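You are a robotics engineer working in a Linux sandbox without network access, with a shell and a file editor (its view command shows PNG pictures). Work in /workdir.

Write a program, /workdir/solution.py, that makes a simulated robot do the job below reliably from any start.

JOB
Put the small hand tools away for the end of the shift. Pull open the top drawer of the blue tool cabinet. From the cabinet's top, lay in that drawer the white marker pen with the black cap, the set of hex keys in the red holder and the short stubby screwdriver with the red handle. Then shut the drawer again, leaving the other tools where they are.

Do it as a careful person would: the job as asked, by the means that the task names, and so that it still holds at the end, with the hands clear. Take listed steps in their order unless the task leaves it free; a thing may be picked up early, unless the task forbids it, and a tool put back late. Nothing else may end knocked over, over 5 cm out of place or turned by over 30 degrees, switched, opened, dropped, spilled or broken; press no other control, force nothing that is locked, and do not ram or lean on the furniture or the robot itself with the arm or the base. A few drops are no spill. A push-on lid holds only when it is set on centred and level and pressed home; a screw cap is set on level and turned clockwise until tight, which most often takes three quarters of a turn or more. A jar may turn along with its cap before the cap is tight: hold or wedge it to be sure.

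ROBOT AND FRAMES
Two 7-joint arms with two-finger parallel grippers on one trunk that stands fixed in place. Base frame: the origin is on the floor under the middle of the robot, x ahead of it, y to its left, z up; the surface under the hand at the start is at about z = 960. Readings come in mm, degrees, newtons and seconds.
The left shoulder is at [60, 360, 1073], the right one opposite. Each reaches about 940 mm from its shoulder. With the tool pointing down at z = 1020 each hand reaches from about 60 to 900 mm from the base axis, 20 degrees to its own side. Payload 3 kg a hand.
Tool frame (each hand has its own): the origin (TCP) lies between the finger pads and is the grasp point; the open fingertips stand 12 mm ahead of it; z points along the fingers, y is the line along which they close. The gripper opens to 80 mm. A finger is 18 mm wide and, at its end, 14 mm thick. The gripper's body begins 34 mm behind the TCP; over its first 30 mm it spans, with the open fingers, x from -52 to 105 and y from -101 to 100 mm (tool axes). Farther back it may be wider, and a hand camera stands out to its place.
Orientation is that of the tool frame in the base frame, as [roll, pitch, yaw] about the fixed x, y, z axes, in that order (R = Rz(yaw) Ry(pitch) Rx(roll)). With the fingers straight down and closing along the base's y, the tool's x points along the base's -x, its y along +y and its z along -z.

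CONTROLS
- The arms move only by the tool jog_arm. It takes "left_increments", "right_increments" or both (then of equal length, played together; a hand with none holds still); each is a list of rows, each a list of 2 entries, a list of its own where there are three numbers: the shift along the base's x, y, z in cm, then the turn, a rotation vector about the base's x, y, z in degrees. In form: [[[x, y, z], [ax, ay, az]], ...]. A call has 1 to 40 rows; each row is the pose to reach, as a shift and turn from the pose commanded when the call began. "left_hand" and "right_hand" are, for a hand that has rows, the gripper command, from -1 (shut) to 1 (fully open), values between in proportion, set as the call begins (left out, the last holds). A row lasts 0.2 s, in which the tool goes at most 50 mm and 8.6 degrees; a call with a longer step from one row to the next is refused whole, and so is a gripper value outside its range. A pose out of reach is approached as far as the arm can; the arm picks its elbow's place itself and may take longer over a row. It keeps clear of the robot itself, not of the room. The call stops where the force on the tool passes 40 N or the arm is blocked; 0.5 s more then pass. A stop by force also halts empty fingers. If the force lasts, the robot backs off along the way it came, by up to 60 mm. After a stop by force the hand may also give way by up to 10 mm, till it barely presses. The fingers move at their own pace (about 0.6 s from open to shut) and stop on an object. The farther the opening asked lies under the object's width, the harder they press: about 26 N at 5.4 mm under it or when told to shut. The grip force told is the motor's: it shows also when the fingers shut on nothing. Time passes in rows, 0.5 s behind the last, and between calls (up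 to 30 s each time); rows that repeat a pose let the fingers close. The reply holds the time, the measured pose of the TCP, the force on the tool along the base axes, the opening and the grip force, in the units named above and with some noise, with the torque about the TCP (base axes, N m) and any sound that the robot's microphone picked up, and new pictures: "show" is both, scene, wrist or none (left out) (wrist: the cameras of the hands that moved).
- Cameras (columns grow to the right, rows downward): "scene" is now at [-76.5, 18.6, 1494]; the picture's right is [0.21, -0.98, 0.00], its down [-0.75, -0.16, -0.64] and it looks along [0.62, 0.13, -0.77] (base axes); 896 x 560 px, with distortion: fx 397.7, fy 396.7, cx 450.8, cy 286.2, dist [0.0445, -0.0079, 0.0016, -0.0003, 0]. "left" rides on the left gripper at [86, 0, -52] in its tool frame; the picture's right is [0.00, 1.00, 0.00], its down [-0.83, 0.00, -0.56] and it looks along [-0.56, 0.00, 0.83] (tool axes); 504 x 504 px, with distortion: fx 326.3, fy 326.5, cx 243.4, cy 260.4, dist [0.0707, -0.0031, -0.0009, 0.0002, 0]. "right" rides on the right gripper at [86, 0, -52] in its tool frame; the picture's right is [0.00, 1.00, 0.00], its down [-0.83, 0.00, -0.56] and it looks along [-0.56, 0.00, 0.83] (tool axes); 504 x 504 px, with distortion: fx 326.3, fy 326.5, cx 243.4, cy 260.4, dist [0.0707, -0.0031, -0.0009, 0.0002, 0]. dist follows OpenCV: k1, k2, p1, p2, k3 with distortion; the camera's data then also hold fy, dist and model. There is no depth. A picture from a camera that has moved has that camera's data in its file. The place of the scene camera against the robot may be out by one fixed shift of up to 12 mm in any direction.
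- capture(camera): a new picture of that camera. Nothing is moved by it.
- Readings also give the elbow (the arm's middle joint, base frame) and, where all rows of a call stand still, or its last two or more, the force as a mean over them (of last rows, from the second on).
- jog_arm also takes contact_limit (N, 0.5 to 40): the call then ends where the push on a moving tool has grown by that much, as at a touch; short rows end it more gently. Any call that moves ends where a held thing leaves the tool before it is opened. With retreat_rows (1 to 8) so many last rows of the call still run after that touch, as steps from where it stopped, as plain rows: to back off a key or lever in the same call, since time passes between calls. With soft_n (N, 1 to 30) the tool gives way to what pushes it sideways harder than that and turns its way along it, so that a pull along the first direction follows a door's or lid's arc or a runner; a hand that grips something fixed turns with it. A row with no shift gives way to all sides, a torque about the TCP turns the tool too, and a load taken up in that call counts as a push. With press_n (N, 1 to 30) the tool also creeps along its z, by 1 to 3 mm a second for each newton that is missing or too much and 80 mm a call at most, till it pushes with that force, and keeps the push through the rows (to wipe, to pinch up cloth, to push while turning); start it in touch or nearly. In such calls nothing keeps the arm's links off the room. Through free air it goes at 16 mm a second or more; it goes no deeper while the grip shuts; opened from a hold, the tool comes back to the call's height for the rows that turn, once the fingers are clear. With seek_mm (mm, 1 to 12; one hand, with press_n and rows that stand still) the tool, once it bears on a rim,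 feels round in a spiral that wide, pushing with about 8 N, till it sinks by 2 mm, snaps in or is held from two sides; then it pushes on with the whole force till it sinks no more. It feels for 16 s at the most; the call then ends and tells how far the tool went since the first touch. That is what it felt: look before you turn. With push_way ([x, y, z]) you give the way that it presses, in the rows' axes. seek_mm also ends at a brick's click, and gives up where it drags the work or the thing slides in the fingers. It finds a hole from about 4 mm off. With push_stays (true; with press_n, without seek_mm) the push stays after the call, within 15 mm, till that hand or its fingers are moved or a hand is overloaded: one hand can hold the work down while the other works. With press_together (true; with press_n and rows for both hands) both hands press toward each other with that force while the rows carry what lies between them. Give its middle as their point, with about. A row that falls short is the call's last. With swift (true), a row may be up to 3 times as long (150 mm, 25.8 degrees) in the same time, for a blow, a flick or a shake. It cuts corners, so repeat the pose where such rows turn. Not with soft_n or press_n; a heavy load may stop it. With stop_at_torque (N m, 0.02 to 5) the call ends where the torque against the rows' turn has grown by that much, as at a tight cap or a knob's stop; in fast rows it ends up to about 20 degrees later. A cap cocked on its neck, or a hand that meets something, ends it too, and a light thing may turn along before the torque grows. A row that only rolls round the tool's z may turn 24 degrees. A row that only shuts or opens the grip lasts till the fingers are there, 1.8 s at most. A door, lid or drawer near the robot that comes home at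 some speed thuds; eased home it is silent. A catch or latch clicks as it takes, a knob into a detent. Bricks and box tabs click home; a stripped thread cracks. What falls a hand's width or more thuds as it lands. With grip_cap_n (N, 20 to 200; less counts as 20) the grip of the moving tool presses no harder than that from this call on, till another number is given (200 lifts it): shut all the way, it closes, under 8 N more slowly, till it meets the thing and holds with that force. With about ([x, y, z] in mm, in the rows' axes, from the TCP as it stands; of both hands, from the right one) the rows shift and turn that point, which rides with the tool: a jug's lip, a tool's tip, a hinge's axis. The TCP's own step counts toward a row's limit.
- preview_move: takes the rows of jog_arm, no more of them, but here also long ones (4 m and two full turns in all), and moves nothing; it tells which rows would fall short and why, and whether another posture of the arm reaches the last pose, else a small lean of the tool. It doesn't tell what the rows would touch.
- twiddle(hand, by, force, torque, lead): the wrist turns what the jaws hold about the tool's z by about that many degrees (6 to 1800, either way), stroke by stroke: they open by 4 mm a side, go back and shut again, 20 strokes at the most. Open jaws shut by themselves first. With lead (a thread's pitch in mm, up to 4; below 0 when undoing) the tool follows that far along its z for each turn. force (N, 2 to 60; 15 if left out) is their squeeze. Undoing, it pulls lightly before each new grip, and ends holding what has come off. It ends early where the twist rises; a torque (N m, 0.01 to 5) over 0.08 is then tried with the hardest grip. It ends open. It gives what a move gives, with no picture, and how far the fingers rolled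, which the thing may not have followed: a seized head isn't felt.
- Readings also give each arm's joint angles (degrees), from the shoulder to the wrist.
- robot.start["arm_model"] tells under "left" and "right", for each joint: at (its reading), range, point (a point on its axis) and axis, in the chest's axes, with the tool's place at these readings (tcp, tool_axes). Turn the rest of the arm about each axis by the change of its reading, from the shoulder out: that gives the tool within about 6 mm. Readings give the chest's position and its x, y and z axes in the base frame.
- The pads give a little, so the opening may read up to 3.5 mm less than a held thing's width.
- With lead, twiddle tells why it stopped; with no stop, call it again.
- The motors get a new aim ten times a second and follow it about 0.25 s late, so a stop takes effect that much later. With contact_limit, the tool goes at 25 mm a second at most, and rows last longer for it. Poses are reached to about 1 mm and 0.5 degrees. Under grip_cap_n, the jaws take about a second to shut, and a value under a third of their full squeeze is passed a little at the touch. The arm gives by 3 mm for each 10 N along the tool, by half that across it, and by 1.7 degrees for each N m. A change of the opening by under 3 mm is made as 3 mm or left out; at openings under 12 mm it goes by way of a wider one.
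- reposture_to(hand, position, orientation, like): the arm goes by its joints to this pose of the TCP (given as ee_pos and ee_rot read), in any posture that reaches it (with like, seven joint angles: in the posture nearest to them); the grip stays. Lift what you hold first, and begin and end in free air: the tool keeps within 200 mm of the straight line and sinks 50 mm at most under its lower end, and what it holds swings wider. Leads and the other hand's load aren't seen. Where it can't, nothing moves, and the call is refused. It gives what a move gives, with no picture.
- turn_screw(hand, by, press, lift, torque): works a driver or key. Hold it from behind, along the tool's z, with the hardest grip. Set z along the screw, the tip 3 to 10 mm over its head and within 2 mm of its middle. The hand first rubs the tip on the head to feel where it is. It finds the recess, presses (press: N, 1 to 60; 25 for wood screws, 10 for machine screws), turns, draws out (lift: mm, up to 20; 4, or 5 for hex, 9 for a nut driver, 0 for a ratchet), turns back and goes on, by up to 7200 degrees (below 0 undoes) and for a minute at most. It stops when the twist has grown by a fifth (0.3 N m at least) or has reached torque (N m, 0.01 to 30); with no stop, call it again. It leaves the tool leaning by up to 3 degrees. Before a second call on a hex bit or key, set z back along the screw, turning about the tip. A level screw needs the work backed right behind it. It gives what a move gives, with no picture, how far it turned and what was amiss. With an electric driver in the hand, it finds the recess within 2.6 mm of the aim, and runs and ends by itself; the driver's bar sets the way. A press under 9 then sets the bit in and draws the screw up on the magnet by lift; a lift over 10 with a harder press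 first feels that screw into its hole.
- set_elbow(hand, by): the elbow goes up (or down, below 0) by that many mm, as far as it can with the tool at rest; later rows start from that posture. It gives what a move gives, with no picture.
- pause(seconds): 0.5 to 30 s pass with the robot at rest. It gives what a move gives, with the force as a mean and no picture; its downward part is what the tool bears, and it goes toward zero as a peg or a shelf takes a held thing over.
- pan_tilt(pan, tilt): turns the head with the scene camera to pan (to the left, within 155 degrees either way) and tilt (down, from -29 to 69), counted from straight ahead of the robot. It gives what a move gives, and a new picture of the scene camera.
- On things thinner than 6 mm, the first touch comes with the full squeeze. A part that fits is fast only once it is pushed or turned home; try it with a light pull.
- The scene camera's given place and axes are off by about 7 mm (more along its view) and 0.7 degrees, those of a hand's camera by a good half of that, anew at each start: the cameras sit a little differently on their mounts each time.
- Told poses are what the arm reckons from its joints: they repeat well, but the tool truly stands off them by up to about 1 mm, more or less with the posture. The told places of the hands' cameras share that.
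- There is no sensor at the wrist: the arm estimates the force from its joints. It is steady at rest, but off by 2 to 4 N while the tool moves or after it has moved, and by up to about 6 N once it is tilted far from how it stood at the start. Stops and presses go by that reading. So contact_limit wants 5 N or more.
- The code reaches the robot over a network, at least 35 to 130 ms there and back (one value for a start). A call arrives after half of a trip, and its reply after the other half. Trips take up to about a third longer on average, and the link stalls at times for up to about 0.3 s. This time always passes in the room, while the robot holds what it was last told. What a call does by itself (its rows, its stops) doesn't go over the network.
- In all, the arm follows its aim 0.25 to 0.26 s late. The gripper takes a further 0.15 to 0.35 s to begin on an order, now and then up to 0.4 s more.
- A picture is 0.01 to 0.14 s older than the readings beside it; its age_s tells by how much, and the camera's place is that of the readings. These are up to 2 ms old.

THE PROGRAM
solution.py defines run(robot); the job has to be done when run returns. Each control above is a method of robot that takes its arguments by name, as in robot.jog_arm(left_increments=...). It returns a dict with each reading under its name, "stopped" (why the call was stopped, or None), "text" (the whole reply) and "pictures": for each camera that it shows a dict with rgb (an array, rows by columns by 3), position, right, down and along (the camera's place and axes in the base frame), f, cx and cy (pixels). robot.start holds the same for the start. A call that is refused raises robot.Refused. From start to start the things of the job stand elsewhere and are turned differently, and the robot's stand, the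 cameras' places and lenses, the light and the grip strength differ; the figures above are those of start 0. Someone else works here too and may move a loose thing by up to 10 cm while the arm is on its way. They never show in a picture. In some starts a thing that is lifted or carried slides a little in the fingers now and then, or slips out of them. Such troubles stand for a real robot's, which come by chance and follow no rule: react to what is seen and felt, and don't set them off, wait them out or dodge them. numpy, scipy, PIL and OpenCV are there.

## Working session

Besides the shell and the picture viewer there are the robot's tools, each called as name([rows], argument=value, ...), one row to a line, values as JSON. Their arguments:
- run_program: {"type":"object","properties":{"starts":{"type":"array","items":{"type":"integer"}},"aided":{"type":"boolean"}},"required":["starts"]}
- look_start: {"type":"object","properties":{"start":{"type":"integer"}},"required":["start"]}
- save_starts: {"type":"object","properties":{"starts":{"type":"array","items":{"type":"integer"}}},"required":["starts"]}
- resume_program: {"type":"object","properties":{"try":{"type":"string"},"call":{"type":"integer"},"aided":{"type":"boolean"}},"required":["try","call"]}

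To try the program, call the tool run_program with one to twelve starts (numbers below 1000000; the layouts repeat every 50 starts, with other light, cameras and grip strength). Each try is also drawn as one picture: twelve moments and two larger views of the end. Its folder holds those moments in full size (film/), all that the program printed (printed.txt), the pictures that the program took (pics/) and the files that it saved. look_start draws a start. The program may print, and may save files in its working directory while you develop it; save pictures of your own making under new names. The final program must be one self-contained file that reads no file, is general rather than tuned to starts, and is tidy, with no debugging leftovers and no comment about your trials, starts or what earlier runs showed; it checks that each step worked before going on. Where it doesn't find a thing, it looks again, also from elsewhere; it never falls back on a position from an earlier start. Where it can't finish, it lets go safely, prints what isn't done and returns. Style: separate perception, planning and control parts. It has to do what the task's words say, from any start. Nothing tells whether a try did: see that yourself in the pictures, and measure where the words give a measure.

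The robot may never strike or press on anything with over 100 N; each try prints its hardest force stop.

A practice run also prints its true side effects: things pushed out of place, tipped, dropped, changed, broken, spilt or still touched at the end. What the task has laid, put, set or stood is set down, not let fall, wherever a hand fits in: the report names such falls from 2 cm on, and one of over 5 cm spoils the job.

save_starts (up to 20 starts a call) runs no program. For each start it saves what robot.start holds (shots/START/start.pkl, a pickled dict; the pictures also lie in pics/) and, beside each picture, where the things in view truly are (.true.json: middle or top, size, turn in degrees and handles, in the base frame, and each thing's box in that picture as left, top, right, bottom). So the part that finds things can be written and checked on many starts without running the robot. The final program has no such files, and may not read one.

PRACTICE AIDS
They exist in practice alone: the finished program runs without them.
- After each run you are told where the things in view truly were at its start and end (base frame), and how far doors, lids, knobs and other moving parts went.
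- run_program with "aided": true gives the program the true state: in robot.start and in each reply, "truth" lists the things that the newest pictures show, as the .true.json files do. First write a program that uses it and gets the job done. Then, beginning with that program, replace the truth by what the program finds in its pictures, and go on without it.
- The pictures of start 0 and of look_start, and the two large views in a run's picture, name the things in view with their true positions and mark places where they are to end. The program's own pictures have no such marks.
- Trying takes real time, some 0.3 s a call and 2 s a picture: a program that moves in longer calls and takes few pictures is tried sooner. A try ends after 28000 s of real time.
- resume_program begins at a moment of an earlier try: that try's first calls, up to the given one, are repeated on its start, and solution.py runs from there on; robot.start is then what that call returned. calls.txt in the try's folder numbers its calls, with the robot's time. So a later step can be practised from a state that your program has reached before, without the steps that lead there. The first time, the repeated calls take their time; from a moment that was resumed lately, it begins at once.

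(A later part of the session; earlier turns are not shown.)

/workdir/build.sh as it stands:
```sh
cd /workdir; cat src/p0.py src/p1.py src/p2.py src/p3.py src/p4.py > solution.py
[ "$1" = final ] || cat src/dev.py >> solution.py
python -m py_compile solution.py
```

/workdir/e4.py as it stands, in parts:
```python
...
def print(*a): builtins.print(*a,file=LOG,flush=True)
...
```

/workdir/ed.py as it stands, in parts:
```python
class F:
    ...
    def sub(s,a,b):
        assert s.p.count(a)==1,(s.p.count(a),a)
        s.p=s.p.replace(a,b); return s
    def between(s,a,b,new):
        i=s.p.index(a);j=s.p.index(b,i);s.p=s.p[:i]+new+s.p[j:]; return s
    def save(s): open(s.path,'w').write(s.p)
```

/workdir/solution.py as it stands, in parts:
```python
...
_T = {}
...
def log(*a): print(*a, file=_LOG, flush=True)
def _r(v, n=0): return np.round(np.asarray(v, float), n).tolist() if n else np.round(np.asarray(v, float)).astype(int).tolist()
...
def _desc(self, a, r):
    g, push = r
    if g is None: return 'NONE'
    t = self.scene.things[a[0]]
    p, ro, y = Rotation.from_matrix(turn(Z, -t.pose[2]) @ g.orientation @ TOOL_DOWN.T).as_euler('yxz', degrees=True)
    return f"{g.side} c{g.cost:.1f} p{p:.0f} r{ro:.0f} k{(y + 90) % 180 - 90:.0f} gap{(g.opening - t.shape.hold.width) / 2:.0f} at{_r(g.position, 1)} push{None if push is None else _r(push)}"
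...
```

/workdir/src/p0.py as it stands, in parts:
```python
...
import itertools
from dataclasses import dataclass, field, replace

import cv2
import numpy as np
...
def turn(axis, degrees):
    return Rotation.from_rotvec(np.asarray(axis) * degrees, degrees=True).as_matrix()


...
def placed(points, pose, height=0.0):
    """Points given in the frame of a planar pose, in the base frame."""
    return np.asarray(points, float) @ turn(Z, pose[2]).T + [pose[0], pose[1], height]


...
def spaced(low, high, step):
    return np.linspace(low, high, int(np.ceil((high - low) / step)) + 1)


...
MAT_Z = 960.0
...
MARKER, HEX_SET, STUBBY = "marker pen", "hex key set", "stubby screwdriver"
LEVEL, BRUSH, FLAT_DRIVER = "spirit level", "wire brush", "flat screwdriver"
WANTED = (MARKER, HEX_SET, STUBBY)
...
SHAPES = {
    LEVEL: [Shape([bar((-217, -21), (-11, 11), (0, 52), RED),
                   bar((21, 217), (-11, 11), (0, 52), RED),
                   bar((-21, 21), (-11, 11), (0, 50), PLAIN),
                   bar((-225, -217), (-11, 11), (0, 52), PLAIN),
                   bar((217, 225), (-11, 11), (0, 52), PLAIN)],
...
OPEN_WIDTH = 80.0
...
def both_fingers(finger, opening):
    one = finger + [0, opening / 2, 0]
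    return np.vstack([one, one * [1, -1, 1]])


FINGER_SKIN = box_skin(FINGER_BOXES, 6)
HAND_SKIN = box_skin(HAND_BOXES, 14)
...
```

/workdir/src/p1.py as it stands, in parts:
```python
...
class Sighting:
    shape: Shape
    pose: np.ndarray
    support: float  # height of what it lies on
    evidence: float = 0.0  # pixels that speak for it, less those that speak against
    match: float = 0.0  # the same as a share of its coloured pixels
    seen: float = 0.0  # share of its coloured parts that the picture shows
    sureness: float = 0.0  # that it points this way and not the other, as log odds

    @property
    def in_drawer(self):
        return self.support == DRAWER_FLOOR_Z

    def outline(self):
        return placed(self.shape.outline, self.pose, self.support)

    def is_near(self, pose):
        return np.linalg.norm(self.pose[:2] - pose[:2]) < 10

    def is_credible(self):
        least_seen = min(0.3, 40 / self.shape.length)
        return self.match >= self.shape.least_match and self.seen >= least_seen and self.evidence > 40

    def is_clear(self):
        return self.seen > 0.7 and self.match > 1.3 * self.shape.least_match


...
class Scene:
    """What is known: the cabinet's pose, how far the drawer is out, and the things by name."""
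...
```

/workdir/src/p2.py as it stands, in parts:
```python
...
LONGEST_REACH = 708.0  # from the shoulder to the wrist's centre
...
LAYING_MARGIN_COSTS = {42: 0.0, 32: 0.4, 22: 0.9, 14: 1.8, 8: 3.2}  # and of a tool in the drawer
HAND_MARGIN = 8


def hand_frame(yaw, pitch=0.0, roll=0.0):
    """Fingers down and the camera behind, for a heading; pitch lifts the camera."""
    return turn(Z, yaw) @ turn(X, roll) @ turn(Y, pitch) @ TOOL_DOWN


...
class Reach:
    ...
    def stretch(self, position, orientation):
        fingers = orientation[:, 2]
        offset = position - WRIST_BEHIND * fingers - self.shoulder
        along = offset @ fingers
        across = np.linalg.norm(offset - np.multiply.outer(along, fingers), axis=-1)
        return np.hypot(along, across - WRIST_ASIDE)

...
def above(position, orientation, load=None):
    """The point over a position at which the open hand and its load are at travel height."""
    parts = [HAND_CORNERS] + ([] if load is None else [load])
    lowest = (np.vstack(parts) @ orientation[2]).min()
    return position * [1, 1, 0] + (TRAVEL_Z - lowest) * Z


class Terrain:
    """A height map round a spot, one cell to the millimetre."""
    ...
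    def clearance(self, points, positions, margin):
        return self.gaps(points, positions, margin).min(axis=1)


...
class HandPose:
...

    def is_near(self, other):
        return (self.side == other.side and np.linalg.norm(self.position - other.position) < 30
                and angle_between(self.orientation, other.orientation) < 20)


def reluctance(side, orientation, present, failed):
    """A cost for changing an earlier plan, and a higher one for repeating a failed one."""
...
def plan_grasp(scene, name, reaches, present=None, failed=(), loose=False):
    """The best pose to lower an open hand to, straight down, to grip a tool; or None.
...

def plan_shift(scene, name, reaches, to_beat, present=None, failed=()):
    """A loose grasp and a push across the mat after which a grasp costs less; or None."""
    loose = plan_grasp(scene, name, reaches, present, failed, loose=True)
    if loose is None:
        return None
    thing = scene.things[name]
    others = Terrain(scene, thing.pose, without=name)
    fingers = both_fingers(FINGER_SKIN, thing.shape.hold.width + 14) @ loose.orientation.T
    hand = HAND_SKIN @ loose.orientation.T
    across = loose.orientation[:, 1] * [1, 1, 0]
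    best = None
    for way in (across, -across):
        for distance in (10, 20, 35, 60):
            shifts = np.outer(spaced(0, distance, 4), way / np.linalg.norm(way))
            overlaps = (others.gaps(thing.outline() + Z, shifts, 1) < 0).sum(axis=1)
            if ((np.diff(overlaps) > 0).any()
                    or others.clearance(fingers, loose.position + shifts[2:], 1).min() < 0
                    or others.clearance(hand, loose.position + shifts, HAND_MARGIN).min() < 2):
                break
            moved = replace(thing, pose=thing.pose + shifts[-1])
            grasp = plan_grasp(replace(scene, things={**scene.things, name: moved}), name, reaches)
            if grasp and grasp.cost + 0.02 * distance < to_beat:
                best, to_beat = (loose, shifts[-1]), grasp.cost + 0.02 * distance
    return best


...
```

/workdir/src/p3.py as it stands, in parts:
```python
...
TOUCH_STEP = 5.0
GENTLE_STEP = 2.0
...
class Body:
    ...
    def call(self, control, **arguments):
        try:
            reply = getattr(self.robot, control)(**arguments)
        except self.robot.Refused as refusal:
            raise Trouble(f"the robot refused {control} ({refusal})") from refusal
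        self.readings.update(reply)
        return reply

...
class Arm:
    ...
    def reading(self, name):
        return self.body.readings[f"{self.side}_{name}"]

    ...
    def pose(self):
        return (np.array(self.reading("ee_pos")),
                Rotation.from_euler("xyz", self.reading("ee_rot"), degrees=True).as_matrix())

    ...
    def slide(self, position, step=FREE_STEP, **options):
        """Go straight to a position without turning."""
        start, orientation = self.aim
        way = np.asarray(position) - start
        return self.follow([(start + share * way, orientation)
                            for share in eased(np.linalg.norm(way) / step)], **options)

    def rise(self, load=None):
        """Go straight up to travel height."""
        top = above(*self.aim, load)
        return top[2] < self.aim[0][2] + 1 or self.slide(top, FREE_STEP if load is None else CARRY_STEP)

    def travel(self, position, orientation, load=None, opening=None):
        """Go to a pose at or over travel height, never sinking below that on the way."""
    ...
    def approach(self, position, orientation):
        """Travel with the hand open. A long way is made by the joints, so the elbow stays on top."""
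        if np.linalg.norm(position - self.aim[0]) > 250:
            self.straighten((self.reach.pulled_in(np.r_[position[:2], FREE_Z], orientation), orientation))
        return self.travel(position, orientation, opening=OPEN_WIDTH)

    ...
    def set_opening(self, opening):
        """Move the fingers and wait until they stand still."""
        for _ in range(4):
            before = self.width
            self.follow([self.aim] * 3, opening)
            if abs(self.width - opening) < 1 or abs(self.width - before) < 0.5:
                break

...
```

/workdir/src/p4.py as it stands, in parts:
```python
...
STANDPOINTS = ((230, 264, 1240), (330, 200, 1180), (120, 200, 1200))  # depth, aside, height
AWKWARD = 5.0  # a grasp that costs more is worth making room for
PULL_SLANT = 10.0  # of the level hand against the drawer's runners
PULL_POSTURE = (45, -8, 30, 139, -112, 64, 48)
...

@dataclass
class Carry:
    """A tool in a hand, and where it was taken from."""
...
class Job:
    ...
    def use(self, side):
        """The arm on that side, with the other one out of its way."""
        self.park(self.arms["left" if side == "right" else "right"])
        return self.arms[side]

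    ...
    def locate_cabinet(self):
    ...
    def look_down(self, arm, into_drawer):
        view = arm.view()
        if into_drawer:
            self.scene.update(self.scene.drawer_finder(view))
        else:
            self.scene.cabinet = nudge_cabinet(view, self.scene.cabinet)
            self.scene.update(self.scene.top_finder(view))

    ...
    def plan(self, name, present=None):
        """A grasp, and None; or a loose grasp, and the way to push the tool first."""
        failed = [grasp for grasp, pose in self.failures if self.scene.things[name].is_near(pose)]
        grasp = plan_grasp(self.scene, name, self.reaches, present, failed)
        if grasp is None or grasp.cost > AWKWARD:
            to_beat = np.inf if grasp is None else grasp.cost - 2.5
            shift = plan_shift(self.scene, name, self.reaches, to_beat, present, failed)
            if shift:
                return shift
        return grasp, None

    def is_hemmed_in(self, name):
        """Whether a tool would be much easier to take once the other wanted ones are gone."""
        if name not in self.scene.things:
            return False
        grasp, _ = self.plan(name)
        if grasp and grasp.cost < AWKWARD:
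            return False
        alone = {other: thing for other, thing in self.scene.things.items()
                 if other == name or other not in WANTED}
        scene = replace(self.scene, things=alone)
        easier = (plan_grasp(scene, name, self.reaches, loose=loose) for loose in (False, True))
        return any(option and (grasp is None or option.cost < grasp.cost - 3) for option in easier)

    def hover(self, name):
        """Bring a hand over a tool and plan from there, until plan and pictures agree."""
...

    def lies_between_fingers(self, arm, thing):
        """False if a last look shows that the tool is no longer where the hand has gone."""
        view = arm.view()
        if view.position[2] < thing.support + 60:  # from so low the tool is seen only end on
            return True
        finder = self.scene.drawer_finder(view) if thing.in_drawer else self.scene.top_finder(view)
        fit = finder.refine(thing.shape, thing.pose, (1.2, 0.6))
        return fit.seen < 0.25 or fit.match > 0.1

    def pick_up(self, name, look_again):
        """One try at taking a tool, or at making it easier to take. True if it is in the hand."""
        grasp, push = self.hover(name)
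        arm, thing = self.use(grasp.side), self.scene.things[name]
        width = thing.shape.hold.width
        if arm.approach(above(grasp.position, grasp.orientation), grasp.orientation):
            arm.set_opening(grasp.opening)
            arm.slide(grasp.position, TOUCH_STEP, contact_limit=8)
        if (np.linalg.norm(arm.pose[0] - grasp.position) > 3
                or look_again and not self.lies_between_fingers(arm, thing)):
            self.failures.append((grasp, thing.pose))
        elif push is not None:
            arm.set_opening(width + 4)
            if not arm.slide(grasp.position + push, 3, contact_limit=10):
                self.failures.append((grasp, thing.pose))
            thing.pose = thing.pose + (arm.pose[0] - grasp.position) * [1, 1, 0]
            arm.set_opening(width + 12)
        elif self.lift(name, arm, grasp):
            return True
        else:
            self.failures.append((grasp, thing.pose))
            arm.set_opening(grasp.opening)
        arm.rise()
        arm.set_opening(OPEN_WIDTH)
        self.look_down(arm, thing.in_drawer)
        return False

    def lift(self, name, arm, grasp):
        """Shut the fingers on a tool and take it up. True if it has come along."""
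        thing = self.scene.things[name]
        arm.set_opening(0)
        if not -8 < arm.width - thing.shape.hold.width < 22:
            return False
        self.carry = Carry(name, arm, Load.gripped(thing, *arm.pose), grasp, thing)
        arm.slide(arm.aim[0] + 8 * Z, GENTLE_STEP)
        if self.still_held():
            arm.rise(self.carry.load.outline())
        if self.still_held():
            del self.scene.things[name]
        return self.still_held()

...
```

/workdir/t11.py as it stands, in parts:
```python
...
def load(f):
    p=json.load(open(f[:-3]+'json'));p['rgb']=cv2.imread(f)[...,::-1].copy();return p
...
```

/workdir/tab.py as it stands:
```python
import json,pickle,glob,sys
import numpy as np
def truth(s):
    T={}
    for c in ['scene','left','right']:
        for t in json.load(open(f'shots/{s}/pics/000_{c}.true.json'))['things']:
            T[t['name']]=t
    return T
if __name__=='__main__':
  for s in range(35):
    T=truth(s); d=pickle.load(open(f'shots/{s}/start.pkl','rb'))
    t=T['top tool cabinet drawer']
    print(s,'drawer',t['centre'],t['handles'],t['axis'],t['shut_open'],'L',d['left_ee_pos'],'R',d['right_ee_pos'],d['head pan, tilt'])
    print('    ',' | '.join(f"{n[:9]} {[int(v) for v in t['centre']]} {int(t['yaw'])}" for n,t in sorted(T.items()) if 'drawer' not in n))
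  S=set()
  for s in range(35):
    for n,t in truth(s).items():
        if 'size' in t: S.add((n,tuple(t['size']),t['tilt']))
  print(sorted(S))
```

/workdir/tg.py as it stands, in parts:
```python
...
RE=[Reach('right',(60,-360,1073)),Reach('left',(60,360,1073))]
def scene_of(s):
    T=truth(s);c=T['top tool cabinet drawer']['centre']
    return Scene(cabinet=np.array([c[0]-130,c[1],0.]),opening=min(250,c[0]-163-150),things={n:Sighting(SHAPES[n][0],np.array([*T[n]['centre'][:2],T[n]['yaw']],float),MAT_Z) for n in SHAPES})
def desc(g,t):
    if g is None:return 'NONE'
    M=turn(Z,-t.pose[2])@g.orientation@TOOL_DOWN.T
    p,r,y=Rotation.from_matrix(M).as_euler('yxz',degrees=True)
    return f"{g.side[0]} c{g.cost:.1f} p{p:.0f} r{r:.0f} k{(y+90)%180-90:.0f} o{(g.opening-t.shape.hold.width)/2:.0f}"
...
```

```bash
cd /workdir && cat > w2.py <<'E'
exec(open('tg.py').read().split("if __name__")[0])
from scipy.spatial import cKDTree
def gaps(sc,n):
    P=placed(sc.things[n].shape.solid[::3],sc.things[n].pose)[:,:2];tr=cKDTree(P);o={}
    for m,t in sc.things.items():
        if m!=n:o[m]=tr.query(t.outline()[:,:2])[0].min()
    L=P-sc.cabinet[:2]
    o['rim']=min(L[:,0].min()-8,452-L[:,0].max(),332-np.abs(L[:,1]).max())
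    return o
if __name__=='__main__':
  for s in range(35):
    sc=scene_of(s);r=[]
    for n in WANTED:
        g=gaps(sc,n);m=min(g,key=g.get);r.append(f"{n[:4]} {g[m]:4.0f} {m[:4]:4} y{sc.things[n].pose[2]:5.0f}")
    print(s,sc.cabinet[:2],' | '.join(r),[np.r_[sc.things[n].pose[:2]-sc.cabinet[:2],sc.things[n].pose[2]].round().astype(int).tolist() for n in (LEVEL,)])
E
python w2.py
```

```text
0 [441.   0.] mark   20 rim  y   73 | hex    61 spir y  -72 | stub   34 spir y  -95 [[205, 99, -83]]
1 [441.  50.] mark   58 wire y  -94 | hex    26 rim  y   66 | stub   26 spir y    1 [[247, 65, -83]]
2 [441.  50.] mark   34 rim  y  -72 | hex     2 rim  y -132 | stub   50 rim  y -119 [[216, 99, -83]]
3 [441.  50.] mark   20 rim  y  -39 | hex    24 spir y   86 | stub    2 rim  y  -38 [[247, 68, -83]]
4 [441.   0.] mark   35 rim  y -121 | hex    55 spir y  136 | stub   44 rim  y  -52 [[212, 99, -83]]
5 [391.  50.] mark   26 rim  y   66 | hex    38 stub y   77 | stub   24 rim  y  -98 [[188, 99, -83]]
6 [441.  50.] mark   54 spir y   44 | hex    12 rim  y  132 | stub   18 rim  y -155 [[204, 99, -83]]
7 [491.  50.] mark    2 rim  y -177 | hex    16 stub y  179 | stub   18 hex  y   -5 [[247, 68, -83]]
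8 [391.  50.] mark   33 rim  y   45 | hex    32 spir y  111 | stub   38 flat y  -81 [[214, 99, -83]]
9 [441. 100.] mark   56 wire y  -96 | hex    26 flat y  161 | stub   26 rim  y -128 [[201, 99, -83]]
10 [441.  50.] mark   30 rim  y   27 | hex     9 rim  y  119 | stub   46 hex  y -105 [[198, 99, -83]]
11 [391.  50.] mark   17 rim  y   34 | hex    80 spir y -166 | stub   47 spir y   51 [[188, 99, -83]]
12 [391. 100.] mark   11 rim  y   92 | hex    14 rim  y  -21 | stub   31 flat y -105 [[179, 99, -83]]
13 [391. 100.] mark   40 hex  y  158 | hex    16 rim  y  122 | stub    5 rim  y   31 [[247, 67, -83]]
14 [441.  50.] mark   29 rim  y  179 | hex    19 rim  y -127 | stub   19 rim  y  -59 [[214, 99, -83]]
15 [441.  50.] mark   23 wire y  -95 | hex    26 spir y   -1 | stub   58 flat y    2 [[188, 99, -83]]
16 [491.   0.] mark   60 rim  y  -81 | hex    47 rim  y   94 | stub    1 rim  y   -4 [[182, 99, -83]]
17 [441.   0.] mark    3 rim  y  174 | hex    47 rim  y -127 | stub   29 rim  y  -95 [[208, 99, -83]]
18 [391.  50.] mark   36 rim  y  -34 | hex    70 spir y -165 | stub    3 rim  y  -14 [[247, 71, -83]]
19 [491.   0.] mark   73 stub y   83 | hex    16 rim  y  -83 | stub   63 spir y   95 [[282, 99, -83]]
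20 [491.   0.] mark    6 rim  y  -18 | hex    31 spir y  166 | stub   20 rim  y  125 [[185, 99, -83]]
21 [491. 100.] mark   11 rim  y  -66 | hex    37 rim  y -104 | stub   47 rim  y -108 [[192, 99, -83]]
22 [441.   0.] mark   12 rim  y  -71 | hex     1 rim  y  132 | stub   50 spir y -177 [[202, 99, -83]]
23 [441. 100.] mark    9 rim  y   78 | hex    23 stub y    9 | stub   23 hex  y    2 [[247, 64, -83]]
24 [441.   0.] mark   60 rim  y -161 | hex    23 spir y   82 | stub   15 rim  y -161 [[204, 99, -83]]
25 [391.  50.] mark   40 rim  y  126 | hex    16 rim  y   56 | stub   27 flat y   66 [[208, 99, -83]]
26 [441. 100.] mark   36 rim  y  163 | hex     5 rim  y  -90 | stub   30 rim  y   84 [[247, 64, -83]]
27 [441.  50.] mark   50 hex  y  173 | hex    50 mark y    7 | stub   56 rim  y   79 [[180, 99, -83]]
28 [391.  50.] mark   33 rim  y  120 | hex     6 rim  y  -86 | stub   27 hex  y  109 [[184, 99, -83]]
29 [441.  50.] mark   60 wire y   65 | hex    22 rim  y   74 | stub   17 rim  y -117 [[270, 99, -83]]
30 [441.   0.] mark   58 rim  y   11 | hex    26 stub y  -95 | stub   26 hex  y  -92 [[247, 66, -83]]
31 [441.   0.] mark    1 rim  y  -99 | hex    31 spir y    3 | stub    8 rim  y   85 [[172, 99, -83]]
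32 [441.  50.] mark    4 rim  y  139 | hex     1 rim  y -170 | stub   18 rim  y -114 [[192, 99, -83]]
33 [441.   0.] mark   18 hex  y   65 | hex    18 mark y  -88 | stub   13 rim  y  -86 [[247, 65, -83]]
34 [441. 150.] mark    5 rim  y    5 | hex     9 rim  y  119 | stub    8 rim  y -119 [[247, 66, -83]]
```

```bash
cd /workdir && cat > mc2.py <<'E'
# Monte Carlo over fresh layouts like the known ones
exec(open('w2.py').read().split("if __name__=='__main__':\n  for s in range(35)")[0])
import pickle
def plan(sc,n):
    g=plan_grasp(sc,n,RE)
    if g is None or g.cost>5:
        sh=plan_shift(sc,n,RE,np.inf if g is None else g.cost-2.5)
        if sh: return sh
    return g,None
rng=np.random.default_rng(int(sys.argv[1]));bad=[];N=int(sys.argv[2]);costs=[]
ALL=[scene_of(s) for s in range(35)]
for i in range(N):
    a,b=ALL[rng.integers(35)],ALL[rng.integers(35)]
    cab=a.cabinet.copy();sc=Scene(cab,a.opening,{n:replace(t,pose=t.pose-b.cabinet+cab) for n,t in b.things.items() if n not in WANTED})
    for n in WANTED:
        while True:
            c=ALL[rng.integers(35)]
            pose=c.things[n].pose-c.cabinet+cab+[*rng.normal(0,30,2),0];pose[2]=rng.uniform(-180,180)
            sc.things[n]=replace(c.things[n],pose=pose);g=gaps(sc,n);r=g.pop('rim')
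            if r>=1 and min(g.values())>=15: break
    sc0=replace(sc,things={a:replace(b) for a,b in sc.things.items()})
    todo=list(WANTED);worst=0
    for rnd in range(3):
        for m in list(todo):
            for _ in range(4):
                g,push=plan(sc,m)
                if g is None: break
                if push is None: todo.remove(m);del sc.things[m];worst=max(worst,g.cost);break
                sc.things[m].pose=sc.things[m].pose+push
    costs.append(worst)
    if todo:
        bad.append((cab,todo,{a:b.pose for a,b in sc0.things.items()}));print('stuck',[t[:4] for t in todo],[(sc.things[t].pose-cab).round() for t in todo],'cab',sc.cabinet[:2],{k[:4]:round(v) for k,v in gaps(sc,todo[0]).items() if v<40},flush=True)
print(len(bad),'of',len(costs),'cost>7:',np.mean(np.array(costs)>7),'>10:',np.mean(np.array(costs)>10))
pickle.dump(bad,open(f'v/badn{sys.argv[1]}.pkl','wb'))
E
export OMP_NUM_THREADS=1 OPENBLAS_NUM_THREADS=1; (timeout 560 python mc2.py 1 120 > v/m1.txt 2>&1 & timeout 560 python mc2.py 2 120 > v/m2.txt 2>&1; wait); cat v/m1.txt v/m2.txt
```

```text
stuck ['stub'] [array([ 418.,   85., -101.])] cab [491.   0.] {'flat': 37, 'rim': 11}
stuck ['stub'] [array([424.,  80., -83.])] cab [491.   0.] {'flat': 34, 'rim': 14}
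stuck ['stub'] [array([308., -81., -95.])] cab [441.  50.] {'spir': 18}
3 of 120 cost>7: 0.09166666666666666 >10: 0.016666666666666666
stuck ['stub'] [array([351., -29., 125.])] cab [491.   0.] {'spir': 30}
1 of 120 cost>7: 0.09166666666666666 >10: 0.025
```

```bash
cd /workdir && cp -r src src_v1 && cat > x1.py <<'E'

def run(robot):
    job = Job(robot)
    job.locate_cabinet()
    arm = job.use('right')
    def truth(name):
        r = job.body.call('capture', camera='right')
        for t in r['truth']:
            if t['name'] == name: return np.array([*t['centre'], t['yaw']], float)
    for name, place, top in ((MARKER, -2, 18), (STUBBY, -27, 33.5), (HEX_SET, -2, 27)):
        th = job.scene.things[name]
        pose = th.pose.copy()
        for way, pitch, force in ((90, 0, 6), (270, 30, 6), (0, 0, 6), (180, 30, 6), (0, 14, 12)):
            o = hand_frame(10, pitch)
            tips = both_fingers(FINGER_SKIN, 0) @ o.T
            low = tips[tips[:, 2] < tips[:, 2].min() + 0.1].mean(axis=0)
            p = placed([[place, 0, top]], pose, MAT_Z)[0] - low
            arm.approach(above(p, o), o)
            t0 = truth(name)
            if t0 is None: print('unseen'); break
            pose = t0[[0, 1, 3]]
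            p = placed([[place, 0, top]], pose, MAT_Z)[0] - low
            arm.travel(above(p, o), o)
            arm.set_opening(0)
            arm.slide(p + 10 * Z, 10, contact_limit=8)
            arm.slide(p - 6 * Z, GENTLE_STEP, contact_limit=force)
            z0 = arm.pose[0][2] - p[2]
            d = turn(Z, pose[2] + way)[:, 0] * 25
            s = arm.pose[0]
            ok = arm.slide(arm.aim[0] + d, 3, give=30, press_n=force, push_way=[0, 0, -1])
            mv = arm.pose[0] - s; F = arm.reading('force'); st = job.body.readings['stopped']
            arm.aim = arm.pose
            arm.rise(); arm.set_opening(80)
            t1 = truth(name)
            if t1 is None: print('unseen after'); break
            print(name[:4], way, pitch, force, 'z0 %.1f' % z0, 'hand', mv.round(), 'tool', (t1 - t0).round(), 'F', F, (st or '')[:60])
            pose = t1[[0, 1, 3]]
E
cat src/p0.py src/p1.py src/p2.py src/p3.py src/p4.py x1.py > solution.py
```

```text
(no output)
```

run_program(starts=[4,30], aided=true)

```text
start 4: the program ran to its end; ended at 309 s after 167 calls; force stops 0; side effects: none; picture: runs/027_start4/film.png
truly, at the start (base frame, mm): top tool cabinet drawer middle [571.0, 0.0, 872.0], slid to 0.0 (shut 0.0, open 375.0); marker pen middle [526.0, -135.0, 969.0], turned -121.0 degrees; hex key set middle [637.0, -194.0, 974.0], turned 136.0 degrees; stubby screwdriver middle [818.0, -229.0, 976.0], turned -52.0 degrees; spirit level middle [653.0, 99.0, 986.0], turned -83.0 degrees; wire brush middle [488.0, 76.0, 980.0], turned -82.0 degrees; flat screwdriver middle [762.0, 143.0, 975.0], turned -95.0 degrees; hex key middle [509.0, 298.0, 962.0], turned 7.0 degrees; second tool cabinet drawer middle [571.0,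 0.0, 779.0], slid to 0.0 (shut 0.0, open 375.0)
truly, at the end (base frame, mm): top tool cabinet drawer middle [571.0, 0.0, 872.0], slid to 0.0 (shut 0.0, open 375.0); marker pen middle [514.0, -151.0, 969.0], turned -121.0 degrees; hex key set middle [615.0, -176.0, 974.0], turned 136.0 degrees; stubby screwdriver middle [849.0, -192.0, 976.0], turned -52.0 degrees; wire brush middle [488.0, 76.0, 980.0], turned -82.0 degrees; spirit level middle [653.0, 99.0, 986.0], turned -83.0 degrees; second tool cabinet drawer middle [571.0, 0.0, 779.0], slid to 0.0 (shut 0.0, open 375.0); flat screwdriver middle [762.0, 143.0, 975.0], turned -95.0 degrees; third tool cabinet drawer middle [571.0, 0.0, 685.0], slid to 0.0 (shut 0.0, open 375.0); hex key middle [509.0, 298.0, 962.0], turned 7.0 degrees
truly, parts that move: top tool cabinet drawer slides from 0 (shut) to 375 (open) mm: 0 at the start, 0 to 0 on the way, 0 at the end; second tool cabinet drawer slides from 0 (shut) to 375 (open) mm: 0 at the start, 0 to 0 on the way, 0 at the end; third tool cabinet drawer slides from 0 (shut) to 375 (open) mm: 0 at the start, 0 to 0 on the way, 0 at the end; fourth tool cabinet drawer slides from 0 (shut) to 375 (open) mm: 0 at the start, 0 to 0 on the way, 0 at the end
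mark 90 0 6 z0 -1.0 hand [ 21. -12.  -0.] tool [11. -7.  1.  0.] F [-1.4, -0.4, 6.2] 
mark 270 30 6 z0 -0.9 hand [-22.  14.  -1.] tool [-13.   8.  -1.   0.] F [-2.3, -4.0, 6.3] 
mark 0 0 6 z0 -1.2 hand [-12. -19.   0.] tool [-10. -16.   0.   0.] F [0.3, 2.8, 6.8] 
mark 180 30 6 z0 -1.1 hand [13. 20.  0.] tool [12. 20.  0.  0.] F [-2.0, -5.2, 6.2] 
mark 0 14 12 z0 -1.0 hand [-10. -18.  -0.] tool [-12. -21.   0.   0.] F [1.9, 4.2, 12.2] 
stub 90 0 6 z0 -0.8 hand [14. 12.  4.] tool [ 2. 10.  0.  2.] F [-2.5, -0.4, 5.3] 
stub 270 30 6 z0 -3.8 hand [-18. -15.   3.] tool [-6. -5.  0. -3.] F [-0.5, -0.2, 7.5] 
stub 0 0 6 z0 -1.6 hand [ 15. -18.   1.] tool [ 10. -13.   0.   0.] F [-4.3, 2.9, 5.7] 
stub 180 30 6 z0 -3.5 hand [-14.  18.   6.] tool [ 14. -18.   0.   0.] F [1.6, -3.6, 6.3] 
stub 0 14 12 z0 -2.0 hand [ 4. -4. -1.] tool [ 6. -5.  0.  0.] F [1.0, 4.3, 9.8] 
hex  90 0 6 z0 1.4 hand [-17. -16.  -0.] tool [-17. -17.   0.   0.] F [1.3, 1.1, 6.7] 
hex  270 30 6 z0 1.0 hand [17. 18. -0.] tool [14. 15.  0.  0.] F [-1.6, -3.2, 4.3] 
hex  0 0 6 z0 0.9 hand [-17.  17.   0.] tool [-17.  18.   0.   0.] F [2.8, -2.7, 6.8] 
hex  180 30 6 z0 0.8 hand [ 17. -16.   0.] tool [ 15. -15.   0.   0.] F [-2.3, 2.9, 6.5] 
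hex  0 14 12 z0 0.8 hand [-16.  16.  -0.] tool [-17.  17.   0.   0.] F [3.7, -2.9, 9.7]

start 30: the program ran to its end; ended at 267 s after 164 calls; force stops 0; side effects: none; picture: runs/027_start30/film.png
truly, at the start (base frame, mm): top tool cabinet drawer middle [571.0, 0.0, 872.0], slid to 0.0 (shut 0.0, open 375.0); marker pen middle [574.0, -200.0, 969.0], turned 11.0 degrees; hex key set middle [777.0, -139.0, 974.0], turned -95.0 degrees; stubby screwdriver middle [841.0, -112.0, 976.0], turned -92.0 degrees; wire brush middle [488.0, 76.0, 980.0], turned -82.0 degrees; spirit level middle [688.0, 66.0, 986.0], turned -83.0 degrees; hex key middle [509.0, 298.0, 962.0], turned 7.0 degrees; flat screwdriver middle [797.0, 110.0, 975.0], turned -95.0 degrees
truly, at the end (base frame, mm): top tool cabinet drawer middle [571.0, 0.0, 872.0], slid to 0.0 (shut 0.0, open 375.0); marker pen middle [597.0, -194.0, 969.0], turned 11.0 degrees; hex key set middle [751.0, -165.0, 974.0], turned -95.0 degrees; stubby screwdriver middle [841.0, -112.0, 976.0], turned -92.0 degrees; spirit level middle [688.0, 66.0, 986.0], turned -83.0 degrees; flat screwdriver middle [797.0, 110.0, 975.0], turned -95.0 degrees; wire brush middle [488.0, 76.0, 980.0], turned -82.0 degrees; second tool cabinet drawer middle [571.0, 0.0, 779.0], slid to 0.0 (shut 0.0, open 375.0); hex key middle [509.0, 298.0, 962.0], turned 7.0 degrees; third tool cabinet drawer middle [571.0, 0.0, 685.0], slid to 0.0 (shut 0.0, open 375.0)
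truly, parts that move: top tool cabinet drawer slides from 0 (shut) to 375 (open) mm: 0 at the start, 0 to 0 on the way, 0 at the end; second tool cabinet drawer slides from 0 (shut) to 375 (open) mm: 0 at the start, 0 to 0 on the way, 0 at the end; third tool cabinet drawer slides from 0 (shut) to 375 (open) mm: 0 at the start, 0 to 0 on the way, 0 at the end; fourth tool cabinet drawer slides from 0 (shut) to 375 (open) mm: 0 at the start, 0 to 0 on the way, 0 at the end
mark 90 0 6 z0 -1.0 hand [-4. 24.  0.] tool [-3. 15.  1.  0.] F [1.1, -1.4, 5.4] 
mark 270 30 6 z0 -1.1 hand [  5. -24.  -0.] tool [  3. -15.  -1.   0.] F [-0.8, -1.2, 7.9] 
mark 0 0 6 z0 -1.1 hand [24.  5. -0.] tool [24.  5.  0.  0.] F [-1.7, -1.0, 6.3] 
mark 180 30 6 z0 -1.2 hand [-24.  -4.  -0.] tool [-25.  -4.   0.   0.] F [2.4, -0.1, 4.8] 
mark 0 14 12 z0 -1.7 hand [25.  5.  0.] tool [24.  5.  0.  0.] F [-3.7, -3.1, 13.2] 
stub 90 0 6 z0 78.3 hand [ 1. -0. -5.] tool [0. 0. 0. 0.] F [-0.9, -1.8, 0.2] 
stub 270 30 6 z0 59.0 hand [-25.   1. -20.] tool [0. 0. 0. 0.] F [1.7, -1.3, 0.6] 
stub 0 0 6 z0 33.2 hand [ -1. -25. -21.] tool [0. 0. 0. 0.] F [0.2, -1.0, 0.9] 
stub 180 30 6 z0 32.2 hand [ -1.  11. -13.] tool [0. 0. 0. 0.] F [0.3, -2.1, 1.1] 
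stub 0 14 12 z0 31.8 hand [  1. -21. -28.] tool [0. 0. 0. 0.] F [0.6, 0.6, 1.2] 
hex  90 0 6 z0 39.0 hand [15. -2. -9.] tool [0. 0. 0. 0.] F [-1.2, -1.3, -0.5] 
hex  270 30 6 z0 -1.9 hand [-24.   2.  -0.] tool [-25.   2.   0.   0.] F [2.1, -1.1, 6.0] 
hex  0 0 6 z0 0.8 hand [ -1. -24.  -0.] tool [ -1. -24.   0.   0.] F [-0.7, 2.5, 6.4] 
hex  180 30 6 z0 0.1 hand [ 2. 24. -0.] tool [ 1. 19.  0.  0.] F [-0.2, -3.7, 6.3] 
hex  0 14 12 z0 1.0 hand [ -1. -22.   0.] tool [ -1. -23.   0.   0.] F [0.2, 3.9, 11.5]
```

```bash
cd /workdir && cat ed.py && python - <<'E'
from ed import F
f=F('p2')
f.between('def plan_shift(', '@dataclass\nclass Load', '''def plan_press(scene, name, reaches, present=None, failed=()):
    """The best pose at which the shut fingertips rest on a tool's back, to drag it; or None."""
    thing = scene.things[name]
    hold = thing.shape.hold
    others = Terrain(scene, thing.pose, without=name)
    place = min(hold.places, key=hold.places.get)
    back = placed([[place, 0, 2 * hold.height]], thing.pose, thing.support)
    best = None
    for skew, pitch, reach in itertools.product(range(0, 360, 15), range(-14, 43, 7), reaches):
        orientation = hand_frame(thing.pose[2] + skew, pitch)
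        fingers = both_fingers(FINGER_SKIN, 0) @ orientation.T
        position = back - fingers[fingers[:, 2] < fingers[:, 2].min() + 0.1].mean(axis=0)
        cost = (0.04 * abs(pitch) + reach.cost(position, orientation)[0]
                + reluctance(reach.side, orientation, present, failed))
        if (cost < (np.inf if best is None else best.cost)
                and others.clearance(fingers, position, 2) > 3
                and others.clearance(HAND_SKIN @ orientation.T, position, HAND_MARGIN) > 6):
            best = HandPose(reach.side, position[0], orientation, 0.0, cost)
    return best


def plan_shift(scene, name, reaches, contact, to_beat):
    """A push across the mat, from a loose grasp or a press, after which a grasp costs less."""
    thing = scene.things[name]
    others = Terrain(scene, thing.pose, without=name)
    reach = next(reach for reach in reaches if reach.side == contact.side)
    if contact.is_press:
        opening, distances = 0.0, (20, 35, 60, 100)
        ways = [turn(Z, thing.pose[2] + angle)[:, 0] for angle in range(0, 360, 45)]
    else:
        opening, distances = thing.shape.hold.width + 14, (10, 20, 35, 60)
        ways = np.outer((1, -1), contact.orientation[:, 1] * [1, 1, 0])
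    fingers = both_fingers(FINGER_SKIN, opening) @ contact.orientation.T
    hand = HAND_SKIN @ contact.orientation.T
    best = None
    for way in ways:
        for distance in distances:
            shifts = np.outer(spaced(0, distance, 4), way / np.linalg.norm(way))
            positions = contact.position + shifts
            overlaps = (others.gaps(thing.outline() + Z, shifts, 1) < 0).sum(axis=1)
            if ((np.diff(overlaps) > 0).any()
                    or others.clearance(fingers, positions[2:], 1).min() < 0
                    or others.clearance(hand, positions, HAND_MARGIN).min() < 2
                    or reach.stretch(positions[-1], contact.orientation) > LONGEST_REACH):
                break
            moved = replace(thing, pose=thing.pose + shifts[-1])
            grasp = plan_grasp(replace(scene, things={**scene.things, name: moved}), name, reaches)
            if grasp and grasp.cost + 0.02 * distance < to_beat:
                best, to_beat = shifts[-1], grasp.cost + 0.02 * distance
    return best


def plan_taking(scene, name, reaches, present=None, failed=()):
    """A grasp (None if there is none) and None; or a way to touch the tool and a push to free it."""
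    grasp = plan_grasp(scene, name, reaches, present, failed)
    cost = np.inf if grasp is None else grasp.cost
    for limit, planner in ((AWKWARD, partial(plan_grasp, loose=True)), (VERY_AWKWARD, plan_press)):
        contact = planner(scene, name, reaches, present, failed) if cost > limit else None
        push = contact and plan_shift(scene, name, reaches, contact, cost - limit / 2)
        if push is not None:
            return contact, push
    return grasp, None


''')
f.sub('''    def is_near(self, other):
        return (self.side''','''    @property
    def is_press(self):
        return self.opening == 0

    def is_near(self, other):
        return (self.side''')
f.sub('HAND_MARGIN = 8\n','HAND_MARGIN = 8\nAWKWARD = 5.0  # a grasp that costs more is worth pushing the tool aside for\nVERY_AWKWARD = 10.0  # and even dragging it\n')
f.save()
f=F('p0'); f.sub('from dataclasses import dataclass, field, replace\n','from dataclasses import dataclass, field, replace\nfrom functools import partial\n').save()
f=F('p4')
f.sub('AWKWARD = 5.0  # a grasp that costs more is worth making room for\n','')
f.between('        """A grasp, and None; or a loose','    def is_hemmed_in','''        failed = [grasp for grasp, pose in self.failures if self.scene.things[name].is_near(pose)]
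        return plan_taking(self.scene, name, self.reaches, present, failed)

''')
f.save()
E
sed -n '/def plan(self/,/def hover/p' src/p4.py
```

```text
class F:
    def __init__(s,n): s.path=f'/workdir/src/{n}.py'; s.p=open(s.path).read()
    def sub(s,a,b):
        assert s.p.count(a)==1,(s.p.count(a),a)
        s.p=s.p.replace(a,b); return s
    def between(s,a,b,new):
        i=s.p.index(a);j=s.p.index(b,i);s.p=s.p[:i]+new+s.p[j:]; return s
    def save(s): open(s.path,'w').write(s.p)
    def plan(self, name, present=None):
        failed = [grasp for grasp, pose in self.failures if self.scene.things[name].is_near(pose)]
        return plan_taking(self.scene, name, self.reaches, present, failed)

    def is_hemmed_in(self, name):
        """Whether a tool would be much easier to take once the other wanted ones are gone."""
        if name not in self.scene.things:
            return False
        grasp, _ = self.plan(name)
        if grasp and grasp.cost < AWKWARD:
            return False
        alone = {other: thing for other, thing in self.scene.things.items()
                 if other == name or other not in WANTED}
        scene = replace(self.scene, things=alone)
        easier = (plan_grasp(scene, name, self.reaches, loose=loose) for loose in (False, True))
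        return any(option and (grasp is None or option.cost < grasp.cost - 3) for option in easier)

    def hover(self, name):
```

```bash
cd /workdir && python - <<'E'
from ed import F
f=F('p4')
f.between('    def pick_up(','    def lift(','''    def pick_up(self, name, look_again):
        """One try at taking a tool, or at making it easier to take. True if it is in the hand."""
        grasp, push = self.hover(name)
        arm, thing = self.use(grasp.side), self.scene.things[name]
        pose = thing.pose
        if arm.approach(above(grasp.position, grasp.orientation), grasp.orientation):
            arm.set_opening(grasp.opening)
            arm.slide(grasp.position, TOUCH_STEP, contact_limit=8)
        went_well = (np.linalg.norm(arm.pose[0] - grasp.position) < (6 if grasp.is_press else 3)
                     and (not look_again or self.lies_under_hand(arm, thing)))
        if went_well and push is not None:
            went_well = self.shift(thing, arm, grasp, push)
        elif went_well:
            if self.lift(name, arm, grasp):
                return True
            went_well = False
            arm.set_opening(grasp.opening)
        if not went_well:
            self.failures.append((grasp, pose))
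        arm.rise()
        arm.set_opening(OPEN_WIDTH)
        self.look_down(arm, thing.in_drawer)
        return False

    def shift(self, thing, arm, contact, push):
        """Move a tool across the mat, under the fingertips or loosely between them."""
        width = thing.shape.hold.width
        if contact.is_press:
            arm.slide(contact.position - 8 * Z, GENTLE_STEP, contact_limit=6)
            arm.slide(arm.aim[0] - 1.5 * Z, GENTLE_STEP)
        else:
            arm.set_opening(width + 4)
        start = arm.aim[0]
        done = arm.slide(start + push, 3, give=6, contact_limit=15 if contact.is_press else 10)
        thing.pose = thing.pose + (arm.pose[0] - start) * [1, 1, 0]
        if not contact.is_press:
            arm.set_opening(width + 12)
        return done

''')
f.sub('def lies_between_fingers(','def lies_under_hand(')
f.save()
f=F('dev'); f.p=f.p.replace('lies_between_fingers','lies_under_hand'); f.save()
import re
for n in ('mc.py','mc2.py'):
    s=open(n).read()
    i=s.index('def plan(sc,n):');j=s.index('    return g,None\n')+len('    return g,None\n')
    s=s[:i]+'PRESS=[0]\ndef plan(sc,n):\n    g,p=plan_taking(sc,n,RE)\n    PRESS[0]+=bool(g and g.is_press)\n    return g,p\n'+s[j:]+"print('presses',PRESS)\n"
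    open(n,'w').write(s)
E
cat > w3.py <<'E'
exec(open('w2.py').read().split("if __name__=='__main__':\n  for s in range(35)")[0])
import pickle,glob
cases=[]
for f in glob.glob('v/badn*.pkl'):
    for cab,todo,P in pickle.load(open(f,'rb')): cases.append((cab,todo[0],P))
for f in glob.glob('v/bad[0-9]*.pkl'):
    for s,n,P in pickle.load(open(f,'rb')): cases.append((scene_of(s).cabinet,n,P))
pickle.dump(cases,open('v/hard.pkl','wb'))
for cab,n,P in cases:
    sc=Scene(cab,250,{m:Sighting(SHAPES[m][0],p,MAT_Z) for m,p in P.items() if m not in WANTED[:WANTED.index(n)]})
    t0=time.time();g,p=plan_taking(sc,n,RE)
    print(n[:4],sc.things[n].pose.round(),{k[:4]:round(v) for k,v in gaps(sc,n).items() if v<40},desc(g,sc.things[n]),g and g.is_press,None if p is None else p.round(),'%.1fs'%(time.time()-t0))
E
python w3.py
```

```text
stub [842. -29. 125.] {'spir': 30} r c3.8 p28 r0 k75 o-18 True [ 34. -49.   0.] 5.4s
stub [ 909.   85. -101.] {'flat': 37, 'rim': 11} NONE None None 4.6s
stub [915.  80. -83.] {'flat': 34, 'rim': 14} l c3.8 p42 r0 k75 o-18 True [-22. -27.   0.] 5.0s
stub [749. -31. -95.] {'spir': 18} r c1.9 p-14 r0 k-60 o-18 True [ 65. -76.   0.] 7.5s
stub [670. -44. -71.] {'spir': 5} r c1.3 p0 r0 k-75 o-18 True [ 33. -94.   0.] 5.6s
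stub [ 911.  -55. -110.] {'rim': 3} NONE None None 0.7s
```

```bash
cd /workdir && sed -i 's/range(0, 360, 15), range(-14, 43, 7), reaches/range(0, 360, 15), range(-14, 57, 7), reaches/' src/p2.py && python w3.py && cat > w4.py <<'E'
exec(open('w2.py').read().split("if __name__=='__main__':\n  for s in range(35)")[0])
import pickle
cab,n,P=pickle.load(open('v/hard.pkl','rb'))[1]
sc=Scene(cab,250,{m:Sighting(SHAPES[m][0],p,MAT_Z) for m,p in P.items() if m not in WANTED[:WANTED.index(n)]})
print({k:v.pose.round() for k,v in sc.things.items()})
c=plan_press(sc,n,RE);print(desc(c,sc.things[n]),c.position)
t=sc.things[n]
for dx in (0,-10,-20,-30):
  print(dx,[desc(plan_grasp(replace(sc,things={**sc.things,n:replace(t,pose=t.pose+[dx,dy,0])}),n,RE),t) for dy in (-100,-50,0,50,100,150)])
E
python w4.py
```

```text
stub [842. -29. 125.] {'spir': 30} r c3.8 p28 r0 k75 o-18 True [ 34. -49.   0.] 5.3s
stub [ 909.   85. -101.] {'flat': 37, 'rim': 11} NONE None None 4.4s
stub [915.  80. -83.] {'flat': 34, 'rim': 14} l c3.8 p49 r-0 k-90 o-18 True [-22. -27.   0.] 5.1s
stub [749. -31. -95.] {'spir': 18} r c1.9 p-14 r0 k-60 o-18 True [ 65. -76.   0.] 7.4s
stub [670. -44. -71.] {'spir': 5} r c1.3 p0 r0 k-75 o-18 True [ 33. -94.   0.] 5.7s
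stub [ 911.  -55. -110.] {'rim': 3} r c5.0 p56 r0 k-60 o-18 True [-91. -43.   0.] 5.2s
{'spirit level': array([738.,  71., -83.]), 'wire brush': array([538.,  76., -82.]), 'flat screwdriver': array([847., 115., -95.]), 'stubby screwdriver': array([ 909.,   85., -101.])}
l c3.8 p49 r0 k-75 o-18 [ 910.34708193  111.66269502 1007.99312408]
0 ['NONE', 'NONE', 'NONE', 'NONE', 'NONE', 'l c13.1 p28 r12 k-36 o10']
-10 ['NONE', 'NONE', 'NONE', 'NONE', 'l c16.8 p28 r12 k-36 o14', 'l c10.8 p28 r6 k-36 o14']
-20 ['NONE', 'NONE', 'NONE', 'NONE', 'l c10.9 p28 r6 k-36 o19', 'l c9.0 p21 r6 k-36 o19']
-30 ['NONE', 'NONE', 'NONE', 'NONE', 'l c8.9 p28 r6 k-36 o19', 'l c8.4 p21 r6 k-36 o19']
```

```bash
cd /workdir && cat > w5.py <<'E'
# targets for hard-spot tests
exec(open('w2.py').read().split("if __name__=='__main__':\n  for s in range(35)")[0])
tab={}
for s,n,pre,way,gap,what in ((8,STUBBY,(0,-15),(-1,0),6,LEVEL),(19,STUBBY,(0,0),(1,0),5,LEVEL),(1,MARKER,(0,0),(1,0),3,LEVEL),(21,STUBBY,(0,0),(1,0),3,'rim'),(24,HEX_SET,(0,50),(-1,0),3,LEVEL),(12,STUBBY,(0,0),(-1,0),4,LEVEL)):
    sc=scene_of(s);t=sc.things[n];key=tuple(sc.things[STUBBY].pose[:2].astype(int).tolist());t.pose=t.pose+[*pre,0]
    while gaps(sc,n)[what]>gap: t.pose=t.pose+[*way,0]
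    g,p=plan_taking(sc,n,RE)
    print(s,n[:4],t.pose,desc(g,t),g and g.is_press,p)
    tab[key]=(n,t.pose[:2].tolist())
open('x2.py','w').write('''

HARD = %r
_open = Job.open_drawer
def open_drawer(job):
    key = min(HARD, key=lambda k: np.linalg.norm(job.scene.things[STUBBY].pose[:2] - k))
    name, goal = HARD[key]
    for _ in range(12):
        thing = job.scene.things[name]
        push = np.r_[goal - thing.pose[:2], 0]
        if np.linalg.norm(push) < 2.5: break
        push *= min(1, 30 / np.linalg.norm(push))
        c = plan_press(job.scene, name, job.reaches)
        if c is None: break
        arm = job.use(c.side)
        arm.approach(above(c.position, c.orientation), c.orientation)
        arm.set_opening(0)
        arm.slide(c.position, TOUCH_STEP, contact_limit=8)
        before = np.array([*_T[name]['centre'][:2], _T[name]['yaw']])
        ok = job.shift(thing, arm, c, push)
        arm.rise(); arm.set_opening(80); job.look_down(arm, False)
        log('DRAG', name[:4], _desc(job, [name], (c, push)), ok, 'moved', _r(np.array([*_T[name]['centre'][:2], _T[name]['yaw']]) - before))
    log('SETUP DONE', goal, _T[name]['centre'], _T[name]['yaw'])
    _open(job)
Job.open_drawer = open_drawer
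''' % tab)
E
python w5.py; sh build.sh; cat x2.py >> solution.py
```

```text
8 stub [659.  -6. -81.] l c1.3 p0 r0 k45 o-18 True [35.26711514 48.54101966  0.        ]
19 stub [755. -19.  95.] r c1.7 p-7 r0 k-90 o-18 True [-99.61946981  -8.71557427   0.        ]
1 mark [666.  18. -94.] l c1.3 p0 r0 k75 o-9 True [-99.75640503   6.97564737   0.        ]
21 stub [ 913.  -49. -108.] r c5.2 p56 r0 k-60 o-18 True [-89.10065242 -45.39904997   0.        ]
24 hex  [709. -62.  82.] r c13.3 p-7 r16 k-36 o14 False [ 25.17689301 -24.31304297  -0.        ]
12 stub [ 621.   65. -105.] l c8.6 p14 r-24 k0 o4 False [33.80740392 -9.05866658 -0.        ]
```

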